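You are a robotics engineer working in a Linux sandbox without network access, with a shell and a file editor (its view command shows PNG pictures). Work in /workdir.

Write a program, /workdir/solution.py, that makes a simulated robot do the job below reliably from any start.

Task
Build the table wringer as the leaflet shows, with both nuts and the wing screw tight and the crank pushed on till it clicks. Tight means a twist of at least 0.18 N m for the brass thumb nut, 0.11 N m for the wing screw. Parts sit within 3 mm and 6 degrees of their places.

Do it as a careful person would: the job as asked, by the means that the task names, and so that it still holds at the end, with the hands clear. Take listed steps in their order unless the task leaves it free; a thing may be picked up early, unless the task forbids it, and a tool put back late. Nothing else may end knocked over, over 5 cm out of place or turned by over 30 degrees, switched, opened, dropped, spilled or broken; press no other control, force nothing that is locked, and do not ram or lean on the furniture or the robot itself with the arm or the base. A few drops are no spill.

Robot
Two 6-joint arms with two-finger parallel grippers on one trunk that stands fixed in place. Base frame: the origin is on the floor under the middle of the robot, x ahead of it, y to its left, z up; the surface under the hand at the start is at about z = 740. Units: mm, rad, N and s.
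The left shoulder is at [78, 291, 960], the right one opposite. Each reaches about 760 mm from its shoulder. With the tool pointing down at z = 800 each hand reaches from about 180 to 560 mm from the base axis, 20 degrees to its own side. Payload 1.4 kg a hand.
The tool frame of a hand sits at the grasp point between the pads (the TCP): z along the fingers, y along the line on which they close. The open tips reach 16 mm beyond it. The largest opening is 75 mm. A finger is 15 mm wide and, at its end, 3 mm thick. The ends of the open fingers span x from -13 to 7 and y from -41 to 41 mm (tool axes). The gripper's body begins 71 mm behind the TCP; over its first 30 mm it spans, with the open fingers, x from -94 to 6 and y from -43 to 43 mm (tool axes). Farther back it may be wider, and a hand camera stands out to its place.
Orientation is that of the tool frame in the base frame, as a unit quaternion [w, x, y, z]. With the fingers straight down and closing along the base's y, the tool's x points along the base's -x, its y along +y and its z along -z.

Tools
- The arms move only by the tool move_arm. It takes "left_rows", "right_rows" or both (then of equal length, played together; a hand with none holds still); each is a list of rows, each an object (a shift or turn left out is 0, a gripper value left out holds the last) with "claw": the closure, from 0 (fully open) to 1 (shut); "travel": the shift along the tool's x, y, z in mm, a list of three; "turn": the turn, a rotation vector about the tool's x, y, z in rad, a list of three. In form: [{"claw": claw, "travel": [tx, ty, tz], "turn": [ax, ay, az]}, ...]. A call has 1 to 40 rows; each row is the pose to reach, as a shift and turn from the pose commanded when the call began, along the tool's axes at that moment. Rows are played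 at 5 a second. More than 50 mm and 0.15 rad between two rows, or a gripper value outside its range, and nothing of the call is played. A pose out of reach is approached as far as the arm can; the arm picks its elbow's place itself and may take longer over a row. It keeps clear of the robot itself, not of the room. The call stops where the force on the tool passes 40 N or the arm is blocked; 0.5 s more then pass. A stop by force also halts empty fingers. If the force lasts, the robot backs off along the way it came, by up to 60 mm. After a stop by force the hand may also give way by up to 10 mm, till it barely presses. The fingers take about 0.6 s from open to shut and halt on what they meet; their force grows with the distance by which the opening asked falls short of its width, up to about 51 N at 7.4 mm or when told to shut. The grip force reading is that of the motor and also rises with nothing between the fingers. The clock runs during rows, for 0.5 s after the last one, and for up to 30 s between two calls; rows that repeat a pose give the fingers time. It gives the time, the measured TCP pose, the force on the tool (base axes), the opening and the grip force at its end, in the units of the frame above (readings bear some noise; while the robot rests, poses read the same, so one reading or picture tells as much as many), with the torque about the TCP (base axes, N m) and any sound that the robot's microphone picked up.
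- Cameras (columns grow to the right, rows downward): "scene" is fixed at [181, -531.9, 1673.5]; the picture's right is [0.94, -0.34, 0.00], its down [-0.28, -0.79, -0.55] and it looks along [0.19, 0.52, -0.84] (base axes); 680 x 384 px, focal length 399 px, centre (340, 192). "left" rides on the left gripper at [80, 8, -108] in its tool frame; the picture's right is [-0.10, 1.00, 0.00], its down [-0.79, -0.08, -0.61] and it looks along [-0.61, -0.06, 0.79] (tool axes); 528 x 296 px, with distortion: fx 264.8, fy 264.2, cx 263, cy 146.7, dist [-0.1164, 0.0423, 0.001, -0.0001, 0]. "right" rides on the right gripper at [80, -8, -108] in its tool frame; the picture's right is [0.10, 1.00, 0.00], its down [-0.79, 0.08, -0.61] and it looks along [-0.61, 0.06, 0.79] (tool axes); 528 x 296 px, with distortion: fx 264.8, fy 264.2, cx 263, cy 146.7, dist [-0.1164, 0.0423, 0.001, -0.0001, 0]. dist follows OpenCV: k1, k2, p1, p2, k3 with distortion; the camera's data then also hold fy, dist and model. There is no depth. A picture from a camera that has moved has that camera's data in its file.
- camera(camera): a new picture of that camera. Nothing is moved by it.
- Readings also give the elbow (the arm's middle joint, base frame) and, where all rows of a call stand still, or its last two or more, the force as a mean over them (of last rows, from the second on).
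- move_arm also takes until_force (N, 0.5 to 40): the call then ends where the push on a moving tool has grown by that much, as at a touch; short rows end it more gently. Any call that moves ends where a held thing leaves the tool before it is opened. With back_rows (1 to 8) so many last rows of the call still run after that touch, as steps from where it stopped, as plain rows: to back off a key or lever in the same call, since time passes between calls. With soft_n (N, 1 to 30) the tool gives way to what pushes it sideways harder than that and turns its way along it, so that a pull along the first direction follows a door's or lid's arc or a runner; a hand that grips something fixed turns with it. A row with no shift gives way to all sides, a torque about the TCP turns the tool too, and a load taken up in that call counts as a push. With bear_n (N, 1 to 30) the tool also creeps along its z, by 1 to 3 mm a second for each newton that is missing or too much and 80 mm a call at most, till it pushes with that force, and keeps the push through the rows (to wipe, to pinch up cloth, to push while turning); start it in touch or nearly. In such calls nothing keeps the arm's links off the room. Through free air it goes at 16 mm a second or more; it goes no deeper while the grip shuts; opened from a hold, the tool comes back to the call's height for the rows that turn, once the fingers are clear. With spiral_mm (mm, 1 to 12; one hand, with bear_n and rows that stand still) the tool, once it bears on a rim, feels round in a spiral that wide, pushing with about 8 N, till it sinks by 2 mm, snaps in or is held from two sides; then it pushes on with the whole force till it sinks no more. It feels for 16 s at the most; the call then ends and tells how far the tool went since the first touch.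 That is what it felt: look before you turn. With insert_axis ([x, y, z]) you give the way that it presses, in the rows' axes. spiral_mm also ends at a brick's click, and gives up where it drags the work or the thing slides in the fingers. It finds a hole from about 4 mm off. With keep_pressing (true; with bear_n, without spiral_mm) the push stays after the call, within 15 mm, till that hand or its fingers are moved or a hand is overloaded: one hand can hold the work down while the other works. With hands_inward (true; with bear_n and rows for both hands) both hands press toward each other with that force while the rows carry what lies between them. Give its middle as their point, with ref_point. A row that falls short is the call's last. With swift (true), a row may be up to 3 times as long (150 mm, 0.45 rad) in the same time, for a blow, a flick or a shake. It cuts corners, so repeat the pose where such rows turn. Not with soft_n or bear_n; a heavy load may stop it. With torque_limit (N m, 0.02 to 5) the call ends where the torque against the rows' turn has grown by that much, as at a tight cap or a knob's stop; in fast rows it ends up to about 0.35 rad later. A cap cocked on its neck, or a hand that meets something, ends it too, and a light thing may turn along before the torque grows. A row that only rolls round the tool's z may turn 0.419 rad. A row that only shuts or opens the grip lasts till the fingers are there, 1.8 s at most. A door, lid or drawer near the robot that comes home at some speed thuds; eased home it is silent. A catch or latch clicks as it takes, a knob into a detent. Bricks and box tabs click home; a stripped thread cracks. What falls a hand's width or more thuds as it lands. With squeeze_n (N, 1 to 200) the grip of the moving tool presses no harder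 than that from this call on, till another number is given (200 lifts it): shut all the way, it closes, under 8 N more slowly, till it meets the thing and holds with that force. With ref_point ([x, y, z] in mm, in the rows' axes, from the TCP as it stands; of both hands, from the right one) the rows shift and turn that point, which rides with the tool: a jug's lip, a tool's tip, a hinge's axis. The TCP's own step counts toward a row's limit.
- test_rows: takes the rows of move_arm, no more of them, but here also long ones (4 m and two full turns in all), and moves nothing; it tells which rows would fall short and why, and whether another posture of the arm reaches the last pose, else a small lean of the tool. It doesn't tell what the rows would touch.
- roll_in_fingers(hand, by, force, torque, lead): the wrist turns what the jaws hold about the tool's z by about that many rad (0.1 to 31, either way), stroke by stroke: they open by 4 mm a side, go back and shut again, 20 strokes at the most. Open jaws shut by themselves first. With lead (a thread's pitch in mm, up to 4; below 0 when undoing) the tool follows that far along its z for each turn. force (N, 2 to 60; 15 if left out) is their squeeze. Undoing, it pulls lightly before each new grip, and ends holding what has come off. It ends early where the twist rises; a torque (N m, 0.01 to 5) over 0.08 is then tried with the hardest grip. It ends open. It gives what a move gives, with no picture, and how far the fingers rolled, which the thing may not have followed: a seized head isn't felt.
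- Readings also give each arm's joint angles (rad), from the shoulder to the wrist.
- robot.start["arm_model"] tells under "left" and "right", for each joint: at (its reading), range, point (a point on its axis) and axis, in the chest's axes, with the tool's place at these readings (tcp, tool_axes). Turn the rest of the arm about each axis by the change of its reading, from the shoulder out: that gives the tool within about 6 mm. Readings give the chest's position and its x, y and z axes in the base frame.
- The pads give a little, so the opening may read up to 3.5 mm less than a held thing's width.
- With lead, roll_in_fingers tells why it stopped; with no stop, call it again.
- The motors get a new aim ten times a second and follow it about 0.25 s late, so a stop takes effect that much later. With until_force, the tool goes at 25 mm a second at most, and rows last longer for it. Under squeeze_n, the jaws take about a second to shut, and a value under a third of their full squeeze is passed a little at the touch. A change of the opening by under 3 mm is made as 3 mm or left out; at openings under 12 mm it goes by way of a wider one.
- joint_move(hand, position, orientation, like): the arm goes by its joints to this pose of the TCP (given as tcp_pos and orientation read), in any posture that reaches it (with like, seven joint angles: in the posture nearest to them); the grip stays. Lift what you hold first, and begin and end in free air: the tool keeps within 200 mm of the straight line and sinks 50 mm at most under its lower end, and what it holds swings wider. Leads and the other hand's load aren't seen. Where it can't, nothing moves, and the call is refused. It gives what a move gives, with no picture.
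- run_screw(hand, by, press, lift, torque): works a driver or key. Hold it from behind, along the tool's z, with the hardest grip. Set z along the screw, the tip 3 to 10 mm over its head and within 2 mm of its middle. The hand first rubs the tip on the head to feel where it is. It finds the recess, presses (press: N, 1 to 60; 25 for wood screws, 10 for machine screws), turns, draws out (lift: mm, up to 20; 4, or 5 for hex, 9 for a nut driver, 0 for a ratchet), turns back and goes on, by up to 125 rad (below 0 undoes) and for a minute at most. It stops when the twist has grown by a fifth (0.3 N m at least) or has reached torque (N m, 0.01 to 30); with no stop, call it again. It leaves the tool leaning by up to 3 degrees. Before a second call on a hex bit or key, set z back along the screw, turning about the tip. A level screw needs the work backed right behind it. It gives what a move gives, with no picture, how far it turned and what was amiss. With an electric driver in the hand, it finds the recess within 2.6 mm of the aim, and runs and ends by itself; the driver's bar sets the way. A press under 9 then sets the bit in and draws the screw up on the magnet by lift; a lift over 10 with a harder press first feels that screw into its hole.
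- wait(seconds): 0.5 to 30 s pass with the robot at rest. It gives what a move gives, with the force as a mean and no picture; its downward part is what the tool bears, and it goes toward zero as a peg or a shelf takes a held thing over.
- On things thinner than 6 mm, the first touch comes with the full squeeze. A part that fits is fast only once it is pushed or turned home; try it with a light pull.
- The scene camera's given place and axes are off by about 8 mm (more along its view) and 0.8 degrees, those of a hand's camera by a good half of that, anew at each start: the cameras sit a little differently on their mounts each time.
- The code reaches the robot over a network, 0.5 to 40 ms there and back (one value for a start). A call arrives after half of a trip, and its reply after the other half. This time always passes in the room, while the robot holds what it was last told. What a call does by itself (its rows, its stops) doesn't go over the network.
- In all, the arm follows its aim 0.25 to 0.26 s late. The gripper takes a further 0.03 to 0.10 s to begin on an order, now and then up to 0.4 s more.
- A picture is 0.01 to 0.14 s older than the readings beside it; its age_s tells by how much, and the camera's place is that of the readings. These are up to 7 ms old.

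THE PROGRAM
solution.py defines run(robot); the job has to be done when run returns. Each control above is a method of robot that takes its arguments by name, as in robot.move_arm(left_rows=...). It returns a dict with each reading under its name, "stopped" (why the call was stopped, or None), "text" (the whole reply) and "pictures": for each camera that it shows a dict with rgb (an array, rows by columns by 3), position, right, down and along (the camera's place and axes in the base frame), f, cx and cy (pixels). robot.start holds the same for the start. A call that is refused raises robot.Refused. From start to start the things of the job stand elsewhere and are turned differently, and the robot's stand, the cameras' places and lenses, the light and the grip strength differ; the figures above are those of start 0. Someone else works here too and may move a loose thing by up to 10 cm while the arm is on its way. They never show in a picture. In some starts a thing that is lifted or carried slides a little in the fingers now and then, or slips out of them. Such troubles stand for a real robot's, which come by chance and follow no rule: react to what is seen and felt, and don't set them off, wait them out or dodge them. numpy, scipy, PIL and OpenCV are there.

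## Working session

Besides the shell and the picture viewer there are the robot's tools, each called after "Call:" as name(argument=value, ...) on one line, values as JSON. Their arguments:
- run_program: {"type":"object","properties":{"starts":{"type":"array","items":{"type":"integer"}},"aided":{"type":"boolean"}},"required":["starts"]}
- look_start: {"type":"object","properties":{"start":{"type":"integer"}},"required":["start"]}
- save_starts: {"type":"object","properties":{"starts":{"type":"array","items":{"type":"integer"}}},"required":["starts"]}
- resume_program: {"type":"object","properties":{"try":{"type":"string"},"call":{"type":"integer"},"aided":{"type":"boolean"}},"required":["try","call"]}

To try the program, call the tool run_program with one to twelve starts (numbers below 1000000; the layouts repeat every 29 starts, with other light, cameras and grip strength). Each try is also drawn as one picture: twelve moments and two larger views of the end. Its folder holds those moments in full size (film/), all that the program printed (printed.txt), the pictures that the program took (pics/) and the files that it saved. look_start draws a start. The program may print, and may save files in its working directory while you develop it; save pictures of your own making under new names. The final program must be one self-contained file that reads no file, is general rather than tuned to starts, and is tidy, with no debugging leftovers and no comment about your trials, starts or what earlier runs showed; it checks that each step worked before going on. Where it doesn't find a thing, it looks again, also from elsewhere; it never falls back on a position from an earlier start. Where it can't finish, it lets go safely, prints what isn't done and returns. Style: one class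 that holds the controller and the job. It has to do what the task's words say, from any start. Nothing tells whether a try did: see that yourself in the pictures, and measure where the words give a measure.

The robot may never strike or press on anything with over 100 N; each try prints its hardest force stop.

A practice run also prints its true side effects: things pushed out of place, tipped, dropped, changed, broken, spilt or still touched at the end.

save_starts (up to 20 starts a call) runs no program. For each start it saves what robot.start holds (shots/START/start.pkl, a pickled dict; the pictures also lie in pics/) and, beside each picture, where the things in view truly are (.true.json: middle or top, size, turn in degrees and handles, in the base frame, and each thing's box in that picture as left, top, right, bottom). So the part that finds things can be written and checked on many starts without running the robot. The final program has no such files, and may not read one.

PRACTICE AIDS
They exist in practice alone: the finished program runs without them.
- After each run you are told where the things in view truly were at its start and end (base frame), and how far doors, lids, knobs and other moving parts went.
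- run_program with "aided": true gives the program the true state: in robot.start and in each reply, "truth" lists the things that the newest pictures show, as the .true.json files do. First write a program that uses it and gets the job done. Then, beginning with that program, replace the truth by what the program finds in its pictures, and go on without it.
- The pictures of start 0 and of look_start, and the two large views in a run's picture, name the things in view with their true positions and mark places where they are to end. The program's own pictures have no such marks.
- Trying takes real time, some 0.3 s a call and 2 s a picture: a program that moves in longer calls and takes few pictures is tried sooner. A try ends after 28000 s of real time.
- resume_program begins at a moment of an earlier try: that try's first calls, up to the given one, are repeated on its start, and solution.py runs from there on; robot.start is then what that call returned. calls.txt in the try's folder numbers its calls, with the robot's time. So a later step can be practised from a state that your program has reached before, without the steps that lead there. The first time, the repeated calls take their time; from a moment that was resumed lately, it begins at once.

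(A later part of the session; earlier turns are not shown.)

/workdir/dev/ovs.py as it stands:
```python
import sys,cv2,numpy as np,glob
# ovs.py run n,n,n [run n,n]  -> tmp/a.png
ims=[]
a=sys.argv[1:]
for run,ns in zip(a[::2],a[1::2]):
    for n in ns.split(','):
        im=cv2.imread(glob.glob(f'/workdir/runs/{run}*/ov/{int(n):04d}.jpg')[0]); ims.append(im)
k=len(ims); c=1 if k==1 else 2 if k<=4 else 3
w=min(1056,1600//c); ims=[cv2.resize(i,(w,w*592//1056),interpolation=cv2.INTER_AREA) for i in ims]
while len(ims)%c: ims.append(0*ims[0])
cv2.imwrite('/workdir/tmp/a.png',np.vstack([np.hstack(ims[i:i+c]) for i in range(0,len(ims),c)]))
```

```bash
cd /workdir; cat src/l_hands.py src/j_plan.py src/fz_grips.py
```

```text
    # -- picking up and putting down ------------------------------------------------------------

    def approach(self, hand, target, tolerance=1.2, tries=3, step=4.0):
        """Goes slowly to a pose, and makes up for what the readings say is missing."""
        if not self.move(hand, target, step, hold=1):
            raise Setback(f"the {hand} hand was stopped: {self.reply['stopped']}")
        for _ in range(tries):
            miss = target[:3, 3] - self.tool(hand)[:3, 3]
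            if norm(miss) < tolerance:
                break
            self.play(hand, [shift(0.6 * miss * min(1, 4 / norm(miss))) @ self.order[hand]], hold=1)

    def pick(self, thing, leg):
        hand, width = leg.hand, GRIPS[thing.kind].width
        turn = inv(leg.start.pose) @ leg.start.poses[leg.first]

        def target():
            return thing.pose @ turn @ leg.grip

        openings = np.minimum(width + np.array([24, 17, 10, 7]), OPEN)
        room = [self.clearance(hand, np.array([target(), self.backed(target(), 20)]), w, [thing]).min()
                for w in openings]
        opening = openings[np.argmax(np.minimum(room, 5))]
        self.travel(hand, self.backed(target(), 40), opening)
        self.find_again(thing, hand)
        self.move(hand, self.backed(target(), 16), 12, hold=0)
        self.approach(hand, target(), 1.8, 2)
        self.set_fingers(hand, 0)
        if not width - 4.5 < self.width(hand) < width + 2.5:
            self.set_fingers(hand, opening)
            self.move(hand, self.backed(target(), 40), 10)
            self.doubt(thing, 6, 0.1)
            raise Setback(f"the grip on the {thing.kind} missed")
        held = inv(self.tool(hand)) @ thing.pose @ turn
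        slip = untwist(held @ leg.grip) * (1, 0, 1, 0, 1, 0)
        thing.held = thing.gripped = twist(slip) @ inv(leg.grip)
        if not thing.seat:
            thing.home = self.resting(thing, thing.pose)
        thing.hand, thing.seat, thing.grip, self.load[hand] = hand, None, leg.grip, thing
        self.move(hand, shift(leg.start.way[1:]) @ target(), [8] + [20] * (len(leg.start.way) - 2))
        self.check_load(hand, self.look(hand))

    def tug(self, thing):
        """Brings a thing that has no proper grip to a better place, by a rough hold."""
        if not self.rough_hold(thing):
            raise Setback(f"the {thing.kind} is out of reach")
        hand, tool = self.rough_hold(thing)
        opening, pressed, grip = TUGS[thing.kind].width, thing.kind in FLAT_THINGS, inv(thing.pose) @ tool
        lift = 60 if thing.model.radius < 70 else 0
        way = self.tug_way(thing, hand, tool, lift)
        self.travel(hand, self.backed(tool, 35), opening)
        self.find_again(thing, hand)
        tool = thing.pose @ grip
        self.move(hand, self.backed(tool, 14), 12, hold=0)
        self.approach(hand, tool, 1.8, 2)
        if pressed:
            tool = shift(0, 0, -5 - self.clearance(hand, tool[None], opening, alone=True)[0]) @ tool
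        else:
            self.set_fingers(hand, 0)
        if self.width(hand) > 0.6 or thing.kind == "pan":
            self.move(hand, shift([(0, 0, lift), way + (0, 0, lift), way]) @ tool, (6, 10, 6))
            thing.pose = shift(way) @ thing.pose
        self.set_fingers(hand, opening)
        self.move(hand, self.backed(self.truly(hand, self.order[hand]), np.array([[15], [70]])), (6, 15))
        thing.lost = True
        self.collect([self.look(hand)])
        self.recover()

    def find_again(self, thing, hand):
        """Measures the thing that a hand is about to take."""
        self.settle(hand)
        self.loosen(thing, 1.5, 1.5 / thing.model.radius)
        if not self.locate(self.look(hand), thing, 0.65, insist=True).good:
            thing.lost = True
            raise Setback(f"the {thing.kind} is not where it was")

    def check_load(self, hand, pic):
        """Finds how the thing sits in the fingers; tells whether it could be made out."""
        thing, back, others = self.load[hand], inv(self.mount[hand]), self.occluders(pic, self.load[hand])
        J = untwist(inv(thing.gripped) @ twist(1e-4 * np.eye(6)) @ thing.gripped).T / 1e-4
        spread = J @ np.diag(np.array([1.5, 0.3, 1.2, 0.012, 0.04, 0.012]) ** 2) @ J.T + thing.model.slack
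        fit = fit_edges(pic, thing.model, back @ thing.gripped, spread, others, back @ thing.held,
                        (5, 3, 2.5))
        for scale in (1, 2):
            if fit.share < 0.85 - 0.1 * scale:
                x, z, turn = grid(np.arange(-9, 9.1, 1.5), np.arange(-4.5, 15.1, 1.5),
                                  np.arange(-15, 15.1, 1.5) * scale / np.clip(thing.model.radius, 40, 60))
                slides = inv(thing.held) @ shift(x, 0, z) @ about((0, 0, 8), spin("y", turn)) @ thing.held
                other = seek(pic, thing.model, back @ thing.held, slides, spread, others)
                if other.share > max(fit.share + 0.15, 0.65):
                    fit, thing.gripped = other, self.mount[hand] @ other.T
        if fit.share > 0.6:
            thing.held = self.mount[hand] @ fit.T
        return fit

    def let_go(self, hand, pose, slack, doubt=(2.0, 0.03)):
        """Opens the fingers and draws back; the thing is then expected at a pose."""
        thing = self.load[hand]
        self.set_fingers(hand, self.width(hand) + slack + 2)
        thing.pose, thing.hand, self.load[hand] = pose, None, None
        self.doubt(thing, *doubt)
        tool = self.truly(hand, self.order[hand])
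        self.move(hand, [self.backed(tool, 14), self.backed(tool, 38)], [6, 15], hold=1)

    def set_down(self, thing, place, pose):
        """Lays a thing down level; one that has turned too far in the fingers, on its lowest edge."""
        hand = thing.hand
        self.travel(hand, shift(place.way[-1]) @ pose @ thing.grip)
        self.settle(hand)
        self.check_load(hand, self.look(hand))
        target = pose @ inv(thing.held)
        if not self.feasible(hand, np.array([target, self.backed(target, 35)]), 0.01):
            target = pose @ thing.grip
            low = [apply(T, thing.model.corners)[:, 2].min() for T in (pose, target @ thing.held)]
            target = shift(0, 0, max(low[0] - low[1], 0)) @ target
        self.move(hand, shift(0, 0, 12) @ target, 12, hold=0)
        self.move(hand, shift(0, 0, -1) @ target, 4, hold=1)
        self.let_go(hand, place.pose, 10, (3, 0.05))
        self.locate(self.look(hand), thing)

    def feasible(self, hand, tools, margin=0.04):
        """Whether a hand, as it is, can take all of some poses."""
        return (self.reach(hand, tools).min() > margin
                and self.clearance(hand, tools, self.width(hand), alone=True).min() > 0)

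    def put_back(self, thing):
        """Sets a thing down where it was taken from, or else on any place that the grip allows."""
        for place in [thing.home] + (self.stopovers(thing) if self.movable(thing) else []):
            for pose in place.poses:
                if self.feasible(thing.hand, shift(place.way) @ pose @ thing.grip):
                    return self.set_down(thing, place, pose)
        raise Setback(f"there is no place to put down the {thing.kind}")

    # -- choosing grips, and ways to bring a part from one place to another ---------------------

    @staticmethod
    def resting(thing, pose, cost=0.0):
        """A place from which a thing is lifted, or on which it is set down."""
        poses = pose @ ALIKE.get(thing.kind, HALF_TURNS)
        return Record(pose=pose, poses=poses, ends=poses, cost=cost, costs=np.zeros(len(poses)),
                      way=np.outer((0, 15, 35, 55), (0, 0, 1)), slack=10, allowed=True, rated=None)

    def source(self, thing):
        """The place where a thing is now, on the table or in the frame."""
        place = self.resting(thing, thing.pose)
        if thing.seat:
            rise = np.linspace(0, thing.seat.free - self.height(thing), 6)
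            place.way, place.slack = np.outer(rise, self.frame.pose[:3, :3] @ thing.seat.axis), 6
        return place

    def seating(self, spot):
        """The place of a part in the frame."""
        pose, axis = self.frame.pose @ spot.pose, self.frame.pose[:3, :3] @ spot.axis
        turns = {"screw": ANY_TURN, "crank": spin("x", np.arange(24) * 15 * DEG)}.get(
            spot.kind, ALIKE.get(spot.kind, HALF_TURNS))
        k, drop = grid(range(len(turns)), spot.drops)
        ends = pose @ turns[k]
        way = np.outer(np.linspace(0, spot.free, int(spot.free / 18) + 2), axis)
        allowed = abs(GRIPS["screw"].tilts) <= 50 if spot.kind == "screw" else True
        return Record(pose=pose, poses=shift(np.outer(drop, axis)) @ ends, ends=ends, cost=0.0,
                      costs=drop / 30, way=way, slack=6, allowed=allowed, rated=None)

    @staticmethod
    def backed(tools, mm):
        """Tool poses drawn back upward, as far as that is square to the fingers' closing."""
        across = tools[..., :3, 1]
        return shift(mm * unit((0, 0, 1) - across * across[..., 2:])) @ tools

    def rate(self, thing, place, exact=True):
        """Finds what each grip costs at a place, for each hand, and in which of its poses."""
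        grip, kept = GRIPS[thing.kind], (thing.pose, thing.hand)
        thing.pose, thing.hand = place.pose, None
        drop = norm(place.poses[:, :3, 3] - place.ends[:, :3, 3])[:, None]
        share = np.maximum(1 - drop / np.maximum(norm(place.way), 1e-6), 0)
        tools = (shift(share[..., None] * place.way) @ place.poses[:, None])[:, None] @ grip.poses[:, None]
        costs = []
        for hand in HANDS:
            ends = np.stack([tools[:, :, 0], tools[:, :, -1], self.backed(tools[:, :, 0], 35)])
            margin = self.reach(hand, ends).min(0)
            cost = np.where((margin > 0.04) & place.allowed, place.costs[:, None] + grip.costs / 2
                            + 2 * np.maximum(1 - margin / 0.2, 0) ** 2, np.inf)
            if exact:
                self.add_clearance(hand, thing, tools, cost, grip.width + place.slack)
            else:
                low = apply(tools[:, :, 0], hand_balls(hand, round(grip.width))[::3, :3])[..., 2].min(-1)
                cost[low < TABLE + 2] = np.inf
            costs.append(cost)
        thing.pose, thing.hand = kept
        place.rated, place.best, place.exact = np.min(costs, 1), np.argmin(costs, 1), exact
        return place

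    def add_clearance(self, hand, thing, tools, cost, opening):
        """Adds a cost for lack of room, wherever that may decide between the poses of a grip."""
        done = np.zeros(cost.shape, bool)
        while True:
            best = cost.argmin(0), np.arange(cost.shape[1])
            todo = ~done[best] & np.isfinite(cost[best])
            if not todo.any():
                return
            pick = best[0][todo], best[1][todo]
            paths = np.concatenate([tools[pick], *(self.backed(tools[pick][:, :1], mm)
                                                   for mm in (15, 35))], 1)
            gap = self.clearance(hand, paths[:, 0], opening, [thing], alone=True)
            gap[self.clearance(hand, paths[:, 0], opening, alone=True) < 1] = 0
            clear = gap > 1.5
            if clear.any():
                rest = self.clearance(hand, paths[clear, 1:].reshape(-1, 4, 4), opening, [thing], alone=True)
                gap[clear] = np.minimum(gap[clear], rest.reshape(clear.sum(), -1).min(1))
            cost[pick] += np.where(gap > 1.5, 3 * np.maximum(1 - gap / 7, 0) ** 2, np.inf)
            done[pick] = True

    def pick_cost(self, thing):
        return self.rate(thing, self.source(thing)).rated.min()

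    def rough_hold(self, thing):
        """The best of the rough holds on a thing, as a hand and a tool pose; None if there is none."""
        holds, best = TUGS.get(thing.kind), (np.inf, None)
        for hand in HANDS if holds else ():
            tools = thing.pose @ inv(LYING.get(thing.kind, np.eye(4))) @ holds.poses
            margin = self.reach(hand, np.stack([tools, self.backed(tools, 35)])).min(0)
            costs = np.where(margin > 0.01, holds.costs + 4 * np.maximum(1 - margin / 0.15, 0) ** 2, np.inf)
            order = np.argsort(costs)[:np.isfinite(costs).sum()]
            for chunk in np.array_split(order, len(order) // 100 + 1):
                if len(chunk) and costs[chunk[0]] < best[0]:
                    gap = np.min([self.clearance(hand, self.backed(tools[chunk], mm), holds.width, alone=True)
                                  for mm in (0, 15, 35)], 0)
                    cost = costs[chunk] + np.where(gap > 1, 2 * np.maximum(1 - gap / 7, 0) ** 2, np.inf)
                    if cost.min() < best[0]:
                        best = cost.min(), (hand, tools[chunk[cost.argmin()]])
        return best[1]

    def handy(self, thing):
        """Whether a hand can get hold of a thing in some way."""
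        return np.isfinite(self.pick_cost(thing)) or self.rough_hold(thing) is not None

    def tug_way(self, thing, hand, tool, lift):
        """The shift along the table that brings a roughly held thing to the best place."""
        length, heading = grid(np.arange(30, 241, 30), np.arange(24) * 15 * DEG)
        ways = np.c_[length * np.cos(heading), length * np.sin(heading), 0 * length]
        steps = shift(ways[:, None] * np.r_[1:7, 6][:, None] / 6 + np.outer(np.arange(7) < 6, (0, 0, lift)))
        skin = apply(thing.pose, thing.model.points[::len(thing.model.points) // 60 + 1])
        room = self.gaps(apply(steps, skin).reshape(-1, len(skin), 3), [thing]).min(1).reshape(-1, 7)
        now = self.gaps(skin[None], [thing]).min()
        good = (room.min(1) > min(now - 2, 15)) & (room[:, -1] > 15)
        good &= apply_planes(self.table, apply(steps[:, -1], skin)).max(1) < -10
        good &= self.reach(hand, steps @ tool).min(1) > 0.01
        choices, kept = [], thing.pose
        spans = norm(apply(steps[:, -1] @ kept, thing.model.middle)[:, :2] - shoulder(hand)[:2])
        wish = np.maximum(abs(spans - 370) - 90, 0) / 25 + length / 150 - np.minimum(room[:, -1], 45) / 30
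        for k in np.argsort(np.where(good, wish, np.inf))[:min(good.sum(), 25)]:
            if self.clearance(hand, steps[k] @ tool, TUGS[thing.kind].width, [thing], alone=True).min() > 1:
                thing.pose = steps[k, -1] @ kept
                choices.append((min(self.pick_cost(thing), 8) + wish[k], k))
        thing.pose = kept
        if not choices:
            raise Setback(f"there is no room to move the {thing.kind}")
        return ways[min(choices)[1]]

    def free_spots(self, thing, keep_clear=(), room=22):
        """Poses on the table where a thing has room, with the room that it has there."""
        folds = FOLDS.get(thing.kind, 2)
        turns = np.arange(0, 2 * np.pi / folds - 0.01, 30 * DEG) if folds else [0]
        x, y, yaw = grid(np.arange(190, 640, 30), np.arange(-600, 601, 30), turns)
        lying = LYING.get(thing.kind, np.eye(4))
        poses = flat(x, y, yaw) @ shift(-apply(lying, thing.model.middle) * (1, 1, 0)) @ lying
        skin = apply(poses, thing.model.points[::len(thing.model.points) // 40 + 1])
        skin[..., 2] = TABLE + 8
        gap = np.minimum(self.gaps(skin, [thing]), 10 - apply_planes(self.table, skin)).min(1)
        for frames, zone in keep_clear:
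            for frame in frames:
                gap = np.minimum(gap, outside(apply(inv(frame), skin), zone).min(1) - 5)
        return poses[gap > room], gap[gap > room]

    def perches(self, thing):
        """Places on top of the screw's holder, where a finger can get under a board's edge."""
        poses = self.all_of("holder")[0].pose @ spin("z", np.arange(4) * 90 * DEG) @ shift(0, 9, 37.5)
        gaps = self.gaps(apply(poses, thing.model.points[::8]), [thing] + self.all_of("holder"))
        return [self.resting(thing, pose, 0.5) for pose in poses[gaps.min(1) > 10]]

    def stopovers(self, thing):
        """Places on which a thing may be set down to be gripped anew."""
        poses, gap = self.free_spots(thing)
        xy = apply(poses, thing.model.middle)[:, :2]
        spans = np.array([norm(xy - shoulder(hand)[:2]) for hand in HANDS])
        places, taken = [], np.zeros(len(poses), bool)
        for wish in (spans.max(0), abs(spans[0] - 330), abs(spans[1] - 330)) * 3:
            k = np.argmin(np.where(taken, np.inf, wish - 2 * np.minimum(gap, 45)))
            here = (norm(xy - xy[k]) < 1) & ~taken
            places += [self.resting(thing, pose, 0.5) for pose in poses[here]]
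            taken |= norm(xy - xy[k]) < 50
        return places + (self.perches(thing) if thing.kind == "board" else [])

    def plan(self, thing, goal):
        """The legs (hand, grip, from, to) that bring a thing to a place at the least cost."""
        places = [self.rate(thing, self.source(thing)), self.rate(thing, goal)]
        if not np.isfinite(goal.rated).any():
            raise Setback(f"the place of the {thing.kind} is out of reach")
        if (places[0].rated + goal.rated).min() > 4 and self.movable(thing):
            places += [self.rate(thing, place, False) for place in self.stopovers(thing)]
        while True:
            rated = np.array([place.rated.ravel() + place.cost for place in places])
            legs = rated[:, None] + rated + 2
            before = dijkstra(legs.min(-1), indices=0, return_predecessors=True)[1]
            if before[1] < 0:
                raise Setback(f"no grips lead the {thing.kind} to its place")
            chain = [1]
            while chain[0]:
                chain.insert(0, before[chain[0]])
            if all(places[k].exact for k in chain):
                break
            for k in chain:
                if not places[k].exact:
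                    self.rate(thing, places[k])
        found = []
        for a, b in zip(chain, chain[1:]):
            side, k = np.unravel_index(legs[a, b].argmin(), goal.rated.shape)
            found.append(Record(hand=HANDS[side], grip=GRIPS[thing.kind].poses[k], cost=legs[a, b].min(),
                                start=places[a], first=places[a].best[side, k],
                                end=places[b], last=places[b].best[side, k]))
        return found

# ---------------------------------------------------------------------------------------------
# How each part may be gripped, and where it belongs.

def grips(points, yaws, tilts, width, depths=(9,), leans=(0,), best=10):
    """Tool poses in a part's axes that pinch it at a depth beyond the TCP; angles in degrees."""
    k, yaw, tilt, lean, depth = grid(range(len(points)), yaws, tilts, leans, depths)
    at = np.array(points, float)[k]
    poses = (shift(at) @ spin("z", yaw * DEG) @ spin("x", lean * DEG) @ spin("y", -tilt * DEG)
             @ DOWN @ shift(0, 0, -depth))
    return Record(poses=poses, width=width, tilts=tilt, leans=lean, costs=(
        ((tilt - best) / 45) ** 2 + (at[:, 0] / 50) ** 2 + abs(lean) / 30 + (depth - depths[0]) / 4))


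def joined(a, b):
    return Record(**{key: value if key == "width" else np.r_[value, vars(b)[key]]
                     for key, value in vars(a).items()})


TILTS = (-30, -20, -10, 0, 10, 20, 30, 38, 45)
ROLLER_GRIPS = grips([(x, 0, 0) for x in (-40, -20, 0, 20, 40)], (0, 180), TILTS[1:], 44, (4, 9, 12))
GRIPS = {
    "pan": grips([(x, 48.6, 13) for x in (-43, -20, 0, 20, 43)], (0, 180), TILTS[1:], 2.7),
    "bearing": grips([(0, 0, 15)], (90,), TILTS, 25.2, best=0),
    "wooden roller": ROLLER_GRIPS,
    "top roller": ROLLER_GRIPS,
    "block": grips([(0, 0, 21)], (90,), TILTS, 24.8),
    "spring": grips([(0, 0, 19)], (0,), TILTS, 12, (6,)),
    "beam": grips([(x, 0, 12) for x in (-20, 0, 20)], (0,), TILTS, 54, (7,)),
    "collar": grips([(0, 0, 10.5)], (0,), TILTS[1:], 19, (9.5,)),
    "nut": grips([(0, 0, 13)], (0,), TILTS[1:], 26.7, (7,)),
    "screw": grips([(0, 0, 51.5)], (90,), (-90, -70, -50, -42, 0, 42, 50, 70, 90), 49, (12,), best=0),
    "board": joined(
        grips([(x, 0, 10.5) for x in (-40, -20, 0, 20, 40)], (0,), TILTS[1:], 50, (9.5,)),
        grips([(x, 0, 6) for x in (-15, 0, 15)], (0,), (0, 15, 30, 45), 50, (4,), (-32, -25, 25, 32))),
    "guide": grips([(0, 0, 15)], (0,), TILTS, 20.2, (7,)),
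    "crank": grips([(15.2, y, 0) for y in (21, 28, 35, 40)], (90, -90), TILTS, 6.3, (9, 12)),
}


def tugs(points, opening, depths=(7, 10, 13)):
    return grips(points, range(0, 360, 15), (-30, -20, -10, 0, 15, 30, 40, 45, 49, 52, 55),
                 opening, depths)


def ring(radius, z):
    return [(0, 0, z), (radius, 0, z), (-radius, 0, z), (0, radius, z), (0, -radius, z)]


# Rough holds on things as they lie, for those that are out of the reach of all proper grips. The
# flat ones are not pinched, but drawn along under the fingertips.
TUGS = {
    "pan": tugs([(x, y, 13) for s in SIGNS for x, y in ((87.5 * s, 0), (0, 48.6 * s))], 30),
    "bearing": tugs(ring(5, 13), 52), "block": tugs(ring(5, 20), 52), "nut": tugs(ring(4, 13), 45),
    "collar": tugs(ring(3, 10), 38), "guide": tugs(ring(3, 16), 40),
    "spring": tugs([(x, 0, 12) for x in (-45, 0, 45)], 34, (10, 13)),
    "screw": tugs([(0, 10, 7.8), (0, -8, 7.8)], 74, (11, 13)),
    "crank": tugs([(10, 0, 12), (15, 30, 12), (45, 60, 12)], 48),
    "beam": tugs([(x, y, 23) for x in (-70, -30, 30, 70) for y in (-15, 0, 15)], 24, (16,)),
    "board": tugs([(x, y, 19) for x in (-40, -20, 0, 20, 40) for y in (-14, 0, 14)], 24, (16,)),
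}
FLAT_THINGS = ("beam", "board")

# The motions that leave a part as it was.
HALF_TURNS, ANY_TURN = spin("z", np.array([0, np.pi])), spin("z", np.arange(24) * 15 * DEG)
ROLLS = spin("x", np.array([0, -9, 9, -17, 17, -24, 24, -31, 31]) * DEG)
ALIKE = {"wooden roller": ROLLS, "top roller": ROLLS, "crank": np.eye(4)[None],
         "collar": ANY_TURN, "nut": ANY_TURN, "guide": ANY_TURN}


def seat(kind, x, y, z, touches, free, drops=(0,), rest=0, bias=0, axis=(0, 0, 1)):
    """A part's place in the frame. It may catch at the heights `touches`, is clear of all at the
    height `free`, and may be let go `drops` above its place and `bias` along x from it; a thread
    holds it up by `rest`."""
    level = np.dot((x, y, z), axis)
    return Record(kind=kind, pose=shift(x, y, z) @ spin("x", -90 * DEG * axis[0]), drops=drops,
                  touches=np.subtract(touches, level), free=free - level, rest=rest,
                  bias=np.array([bias, 0, 0]), axis=np.array(axis, float))


STEPS = [
    [seat("pan", 0, 0, 12, (173, 116, 86, 35), 190, (0, 8, 16, 25))],
    [seat("bearing", 100 * s, 0, 56, (173,), 226, (20, 30, 40, 50, 60, 70), bias=s) for s in SIGNS],
    [seat("wooden roller", 0, 0, 78, (179, 99), 232, (0, 8))],
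    [seat("top roller", 0, 0, 122, (179,), 232)],
    [seat("block", 100 * s, 0, 122, (173, 165), 226, (12, 18, 26), bias=s) for s in SIGNS],
    [seat("spring", 0, 0, 142, (173, 148), 222)],
    [seat("beam", 0, 0, 173, (217.5,), 232)],
    [seat("collar", *stud, 189, (217.5,), 232) for stud in STUDS],
    [seat("nut", *stud, 201, (217.5,), 232, rest=9) for stud in STUDS],
    [seat("screw", 0, 0, 162, (193.1,), 208, rest=12)],
    [seat("board", 0, PIN_Y, 86, (97,), 112), seat("board", 0, -PIN_Y, 86, (116,), 131)],
    [seat("guide", PIN_X * s, -PIN_Y, 98, (116,), 131) for s in SIGNS],
    [seat("crank", 120, 0, 78, (137,), 157, axis=(1, 0, 0))],
]
# Shifts across the way in, for further tries at a part that catches.
ASIDES = ((0, 0), (0, 0), (2.5, 0), (-2.5, 0), (0, 2.5), (0, -2.5))
# Where a threaded part is pinched to be turned, the angle after which it looks the same to the
# fingers, and the twist (N m) to which it is brought.
PITCH = 1.25
THREADS = {"nut": Record(height=13, depth=7, opening=42, sector=5 * DEG, twist=0.3),
           "screw": Record(height=51.5, depth=7, opening=64, sector=90 * DEG, twist=0.2)}

# The frame is too heavy to be carried or dragged, but one end of it can be lifted and swung round.
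# From these stations the arms reach all of its seats.
STATIONS = np.array([flat(378, y, (yaw + half) * DEG) for half in (0, 180)
                     for yaw, last in ((30, 60), (42, 110), (54, 190)) for y in range(-130, last, 20)])
CHEEKS = np.array([(100.0, 0, 0), (-100.0, 0, 0)])
CHEEK_GRIPS = (grips([(100, 17 * s, 158) for s in SIGNS], (90, -90), (0, 20, 35), 15),
               grips([(100, 0, 158)], (0, 180), (0, 20, 35), 53.2))
HEAVE = 30
FOOTPRINT, WORK_ZONE = (-124.6, 115, 69.3), (-155, 205, 100)
FIXTURES = ("leaflet", "cradle", "holder")


def swinging(end, angle, shares):
    """The frame's motion while one end swings; it turns on the leading corner of the other."""
    x, y = np.where(end > 0, FOOTPRINT[0], FOOTPRINT[1]), 55 * end * np.sign(angle)
    return about(np.stack([x, y, 0 * x], -1), spin("z", angle * shares))


def thing_at(kind, pose):
    return Record(kind=kind, model=SHAPES[kind], pose=pose, hand=None, seat=None, sits=False,
                  lost=False)


# The things to be found, the larger ones first, and the first views of each hand.
GROUPS = [{"leaflet": 1}, {"beam": 1, "pan": 1, "wooden roller": 1, "spring": 1}, {"top roller": 1},
          {"board": 2, "crank": 1},
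          {"holder": 1, "screw": 1, "block": 2, "bearing": 2, "nut": 2, "guide": 2, "collar": 2}]
VIEWS = [(240, 480, 1020, 20, 3), (330, 480, 1060, 15, 15), (330, 400, 1025, 85, 0),
         (330, 200, 1025, 60, 0), (330, 120, 1060, -15, 15), (240, 130, 1020, -20, 3),
         (330, 330, 1025, -80, 0), (300, 520, 1020, -60, 0)]


CELLS = np.stack(grid(np.arange(170, 730, 20), np.arange(-720, 721, 20), TABLE + 8), 1)
```

```bash
cd /workdir; sed -n 945,960p runs/027_start58/calls.txt | cut -c1-260; ls runs/027_start58/ov | tail -30 | tr '\n' ' '; python3 dev/ovs.py 027_start58 947,950,958,960
```

```text
945 1718.2 s move_arm
946 1719.9 s move_arm
947 1719.9 s camera
948 1722.5 s move_arm
949 1723.4 s move_arm
950 1723.4 s camera
951 1724.6 s move_arm
952 1726.4 s move_arm
953 1727.3 s move_arm
954 1729.0 s move_arm
955 1730.3 s move_arm
956 1732.2 s move_arm
957 1733.8 s move_arm
958 1733.8 s camera
959 1738.8 s move_arm
960 1738.8 s camera
0924.jpg 0924.pkl 0931.jpg 0931.pkl 0934.jpg 0934.pkl 0940.jpg 0940.pkl 0942.jpg 0942.pkl 0947.jpg 0947.pkl 0950.jpg 0950.pkl 0958.jpg 0958.pkl 0960.jpg 0960.pkl 0963.jpg 0963.pkl 0965.jpg 0965.pkl 0968.jpg 0968.pkl 0970.jpg 0970.pkl 0972.jpg 0972.pkl 0975.jpg 0975.pkl 
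```

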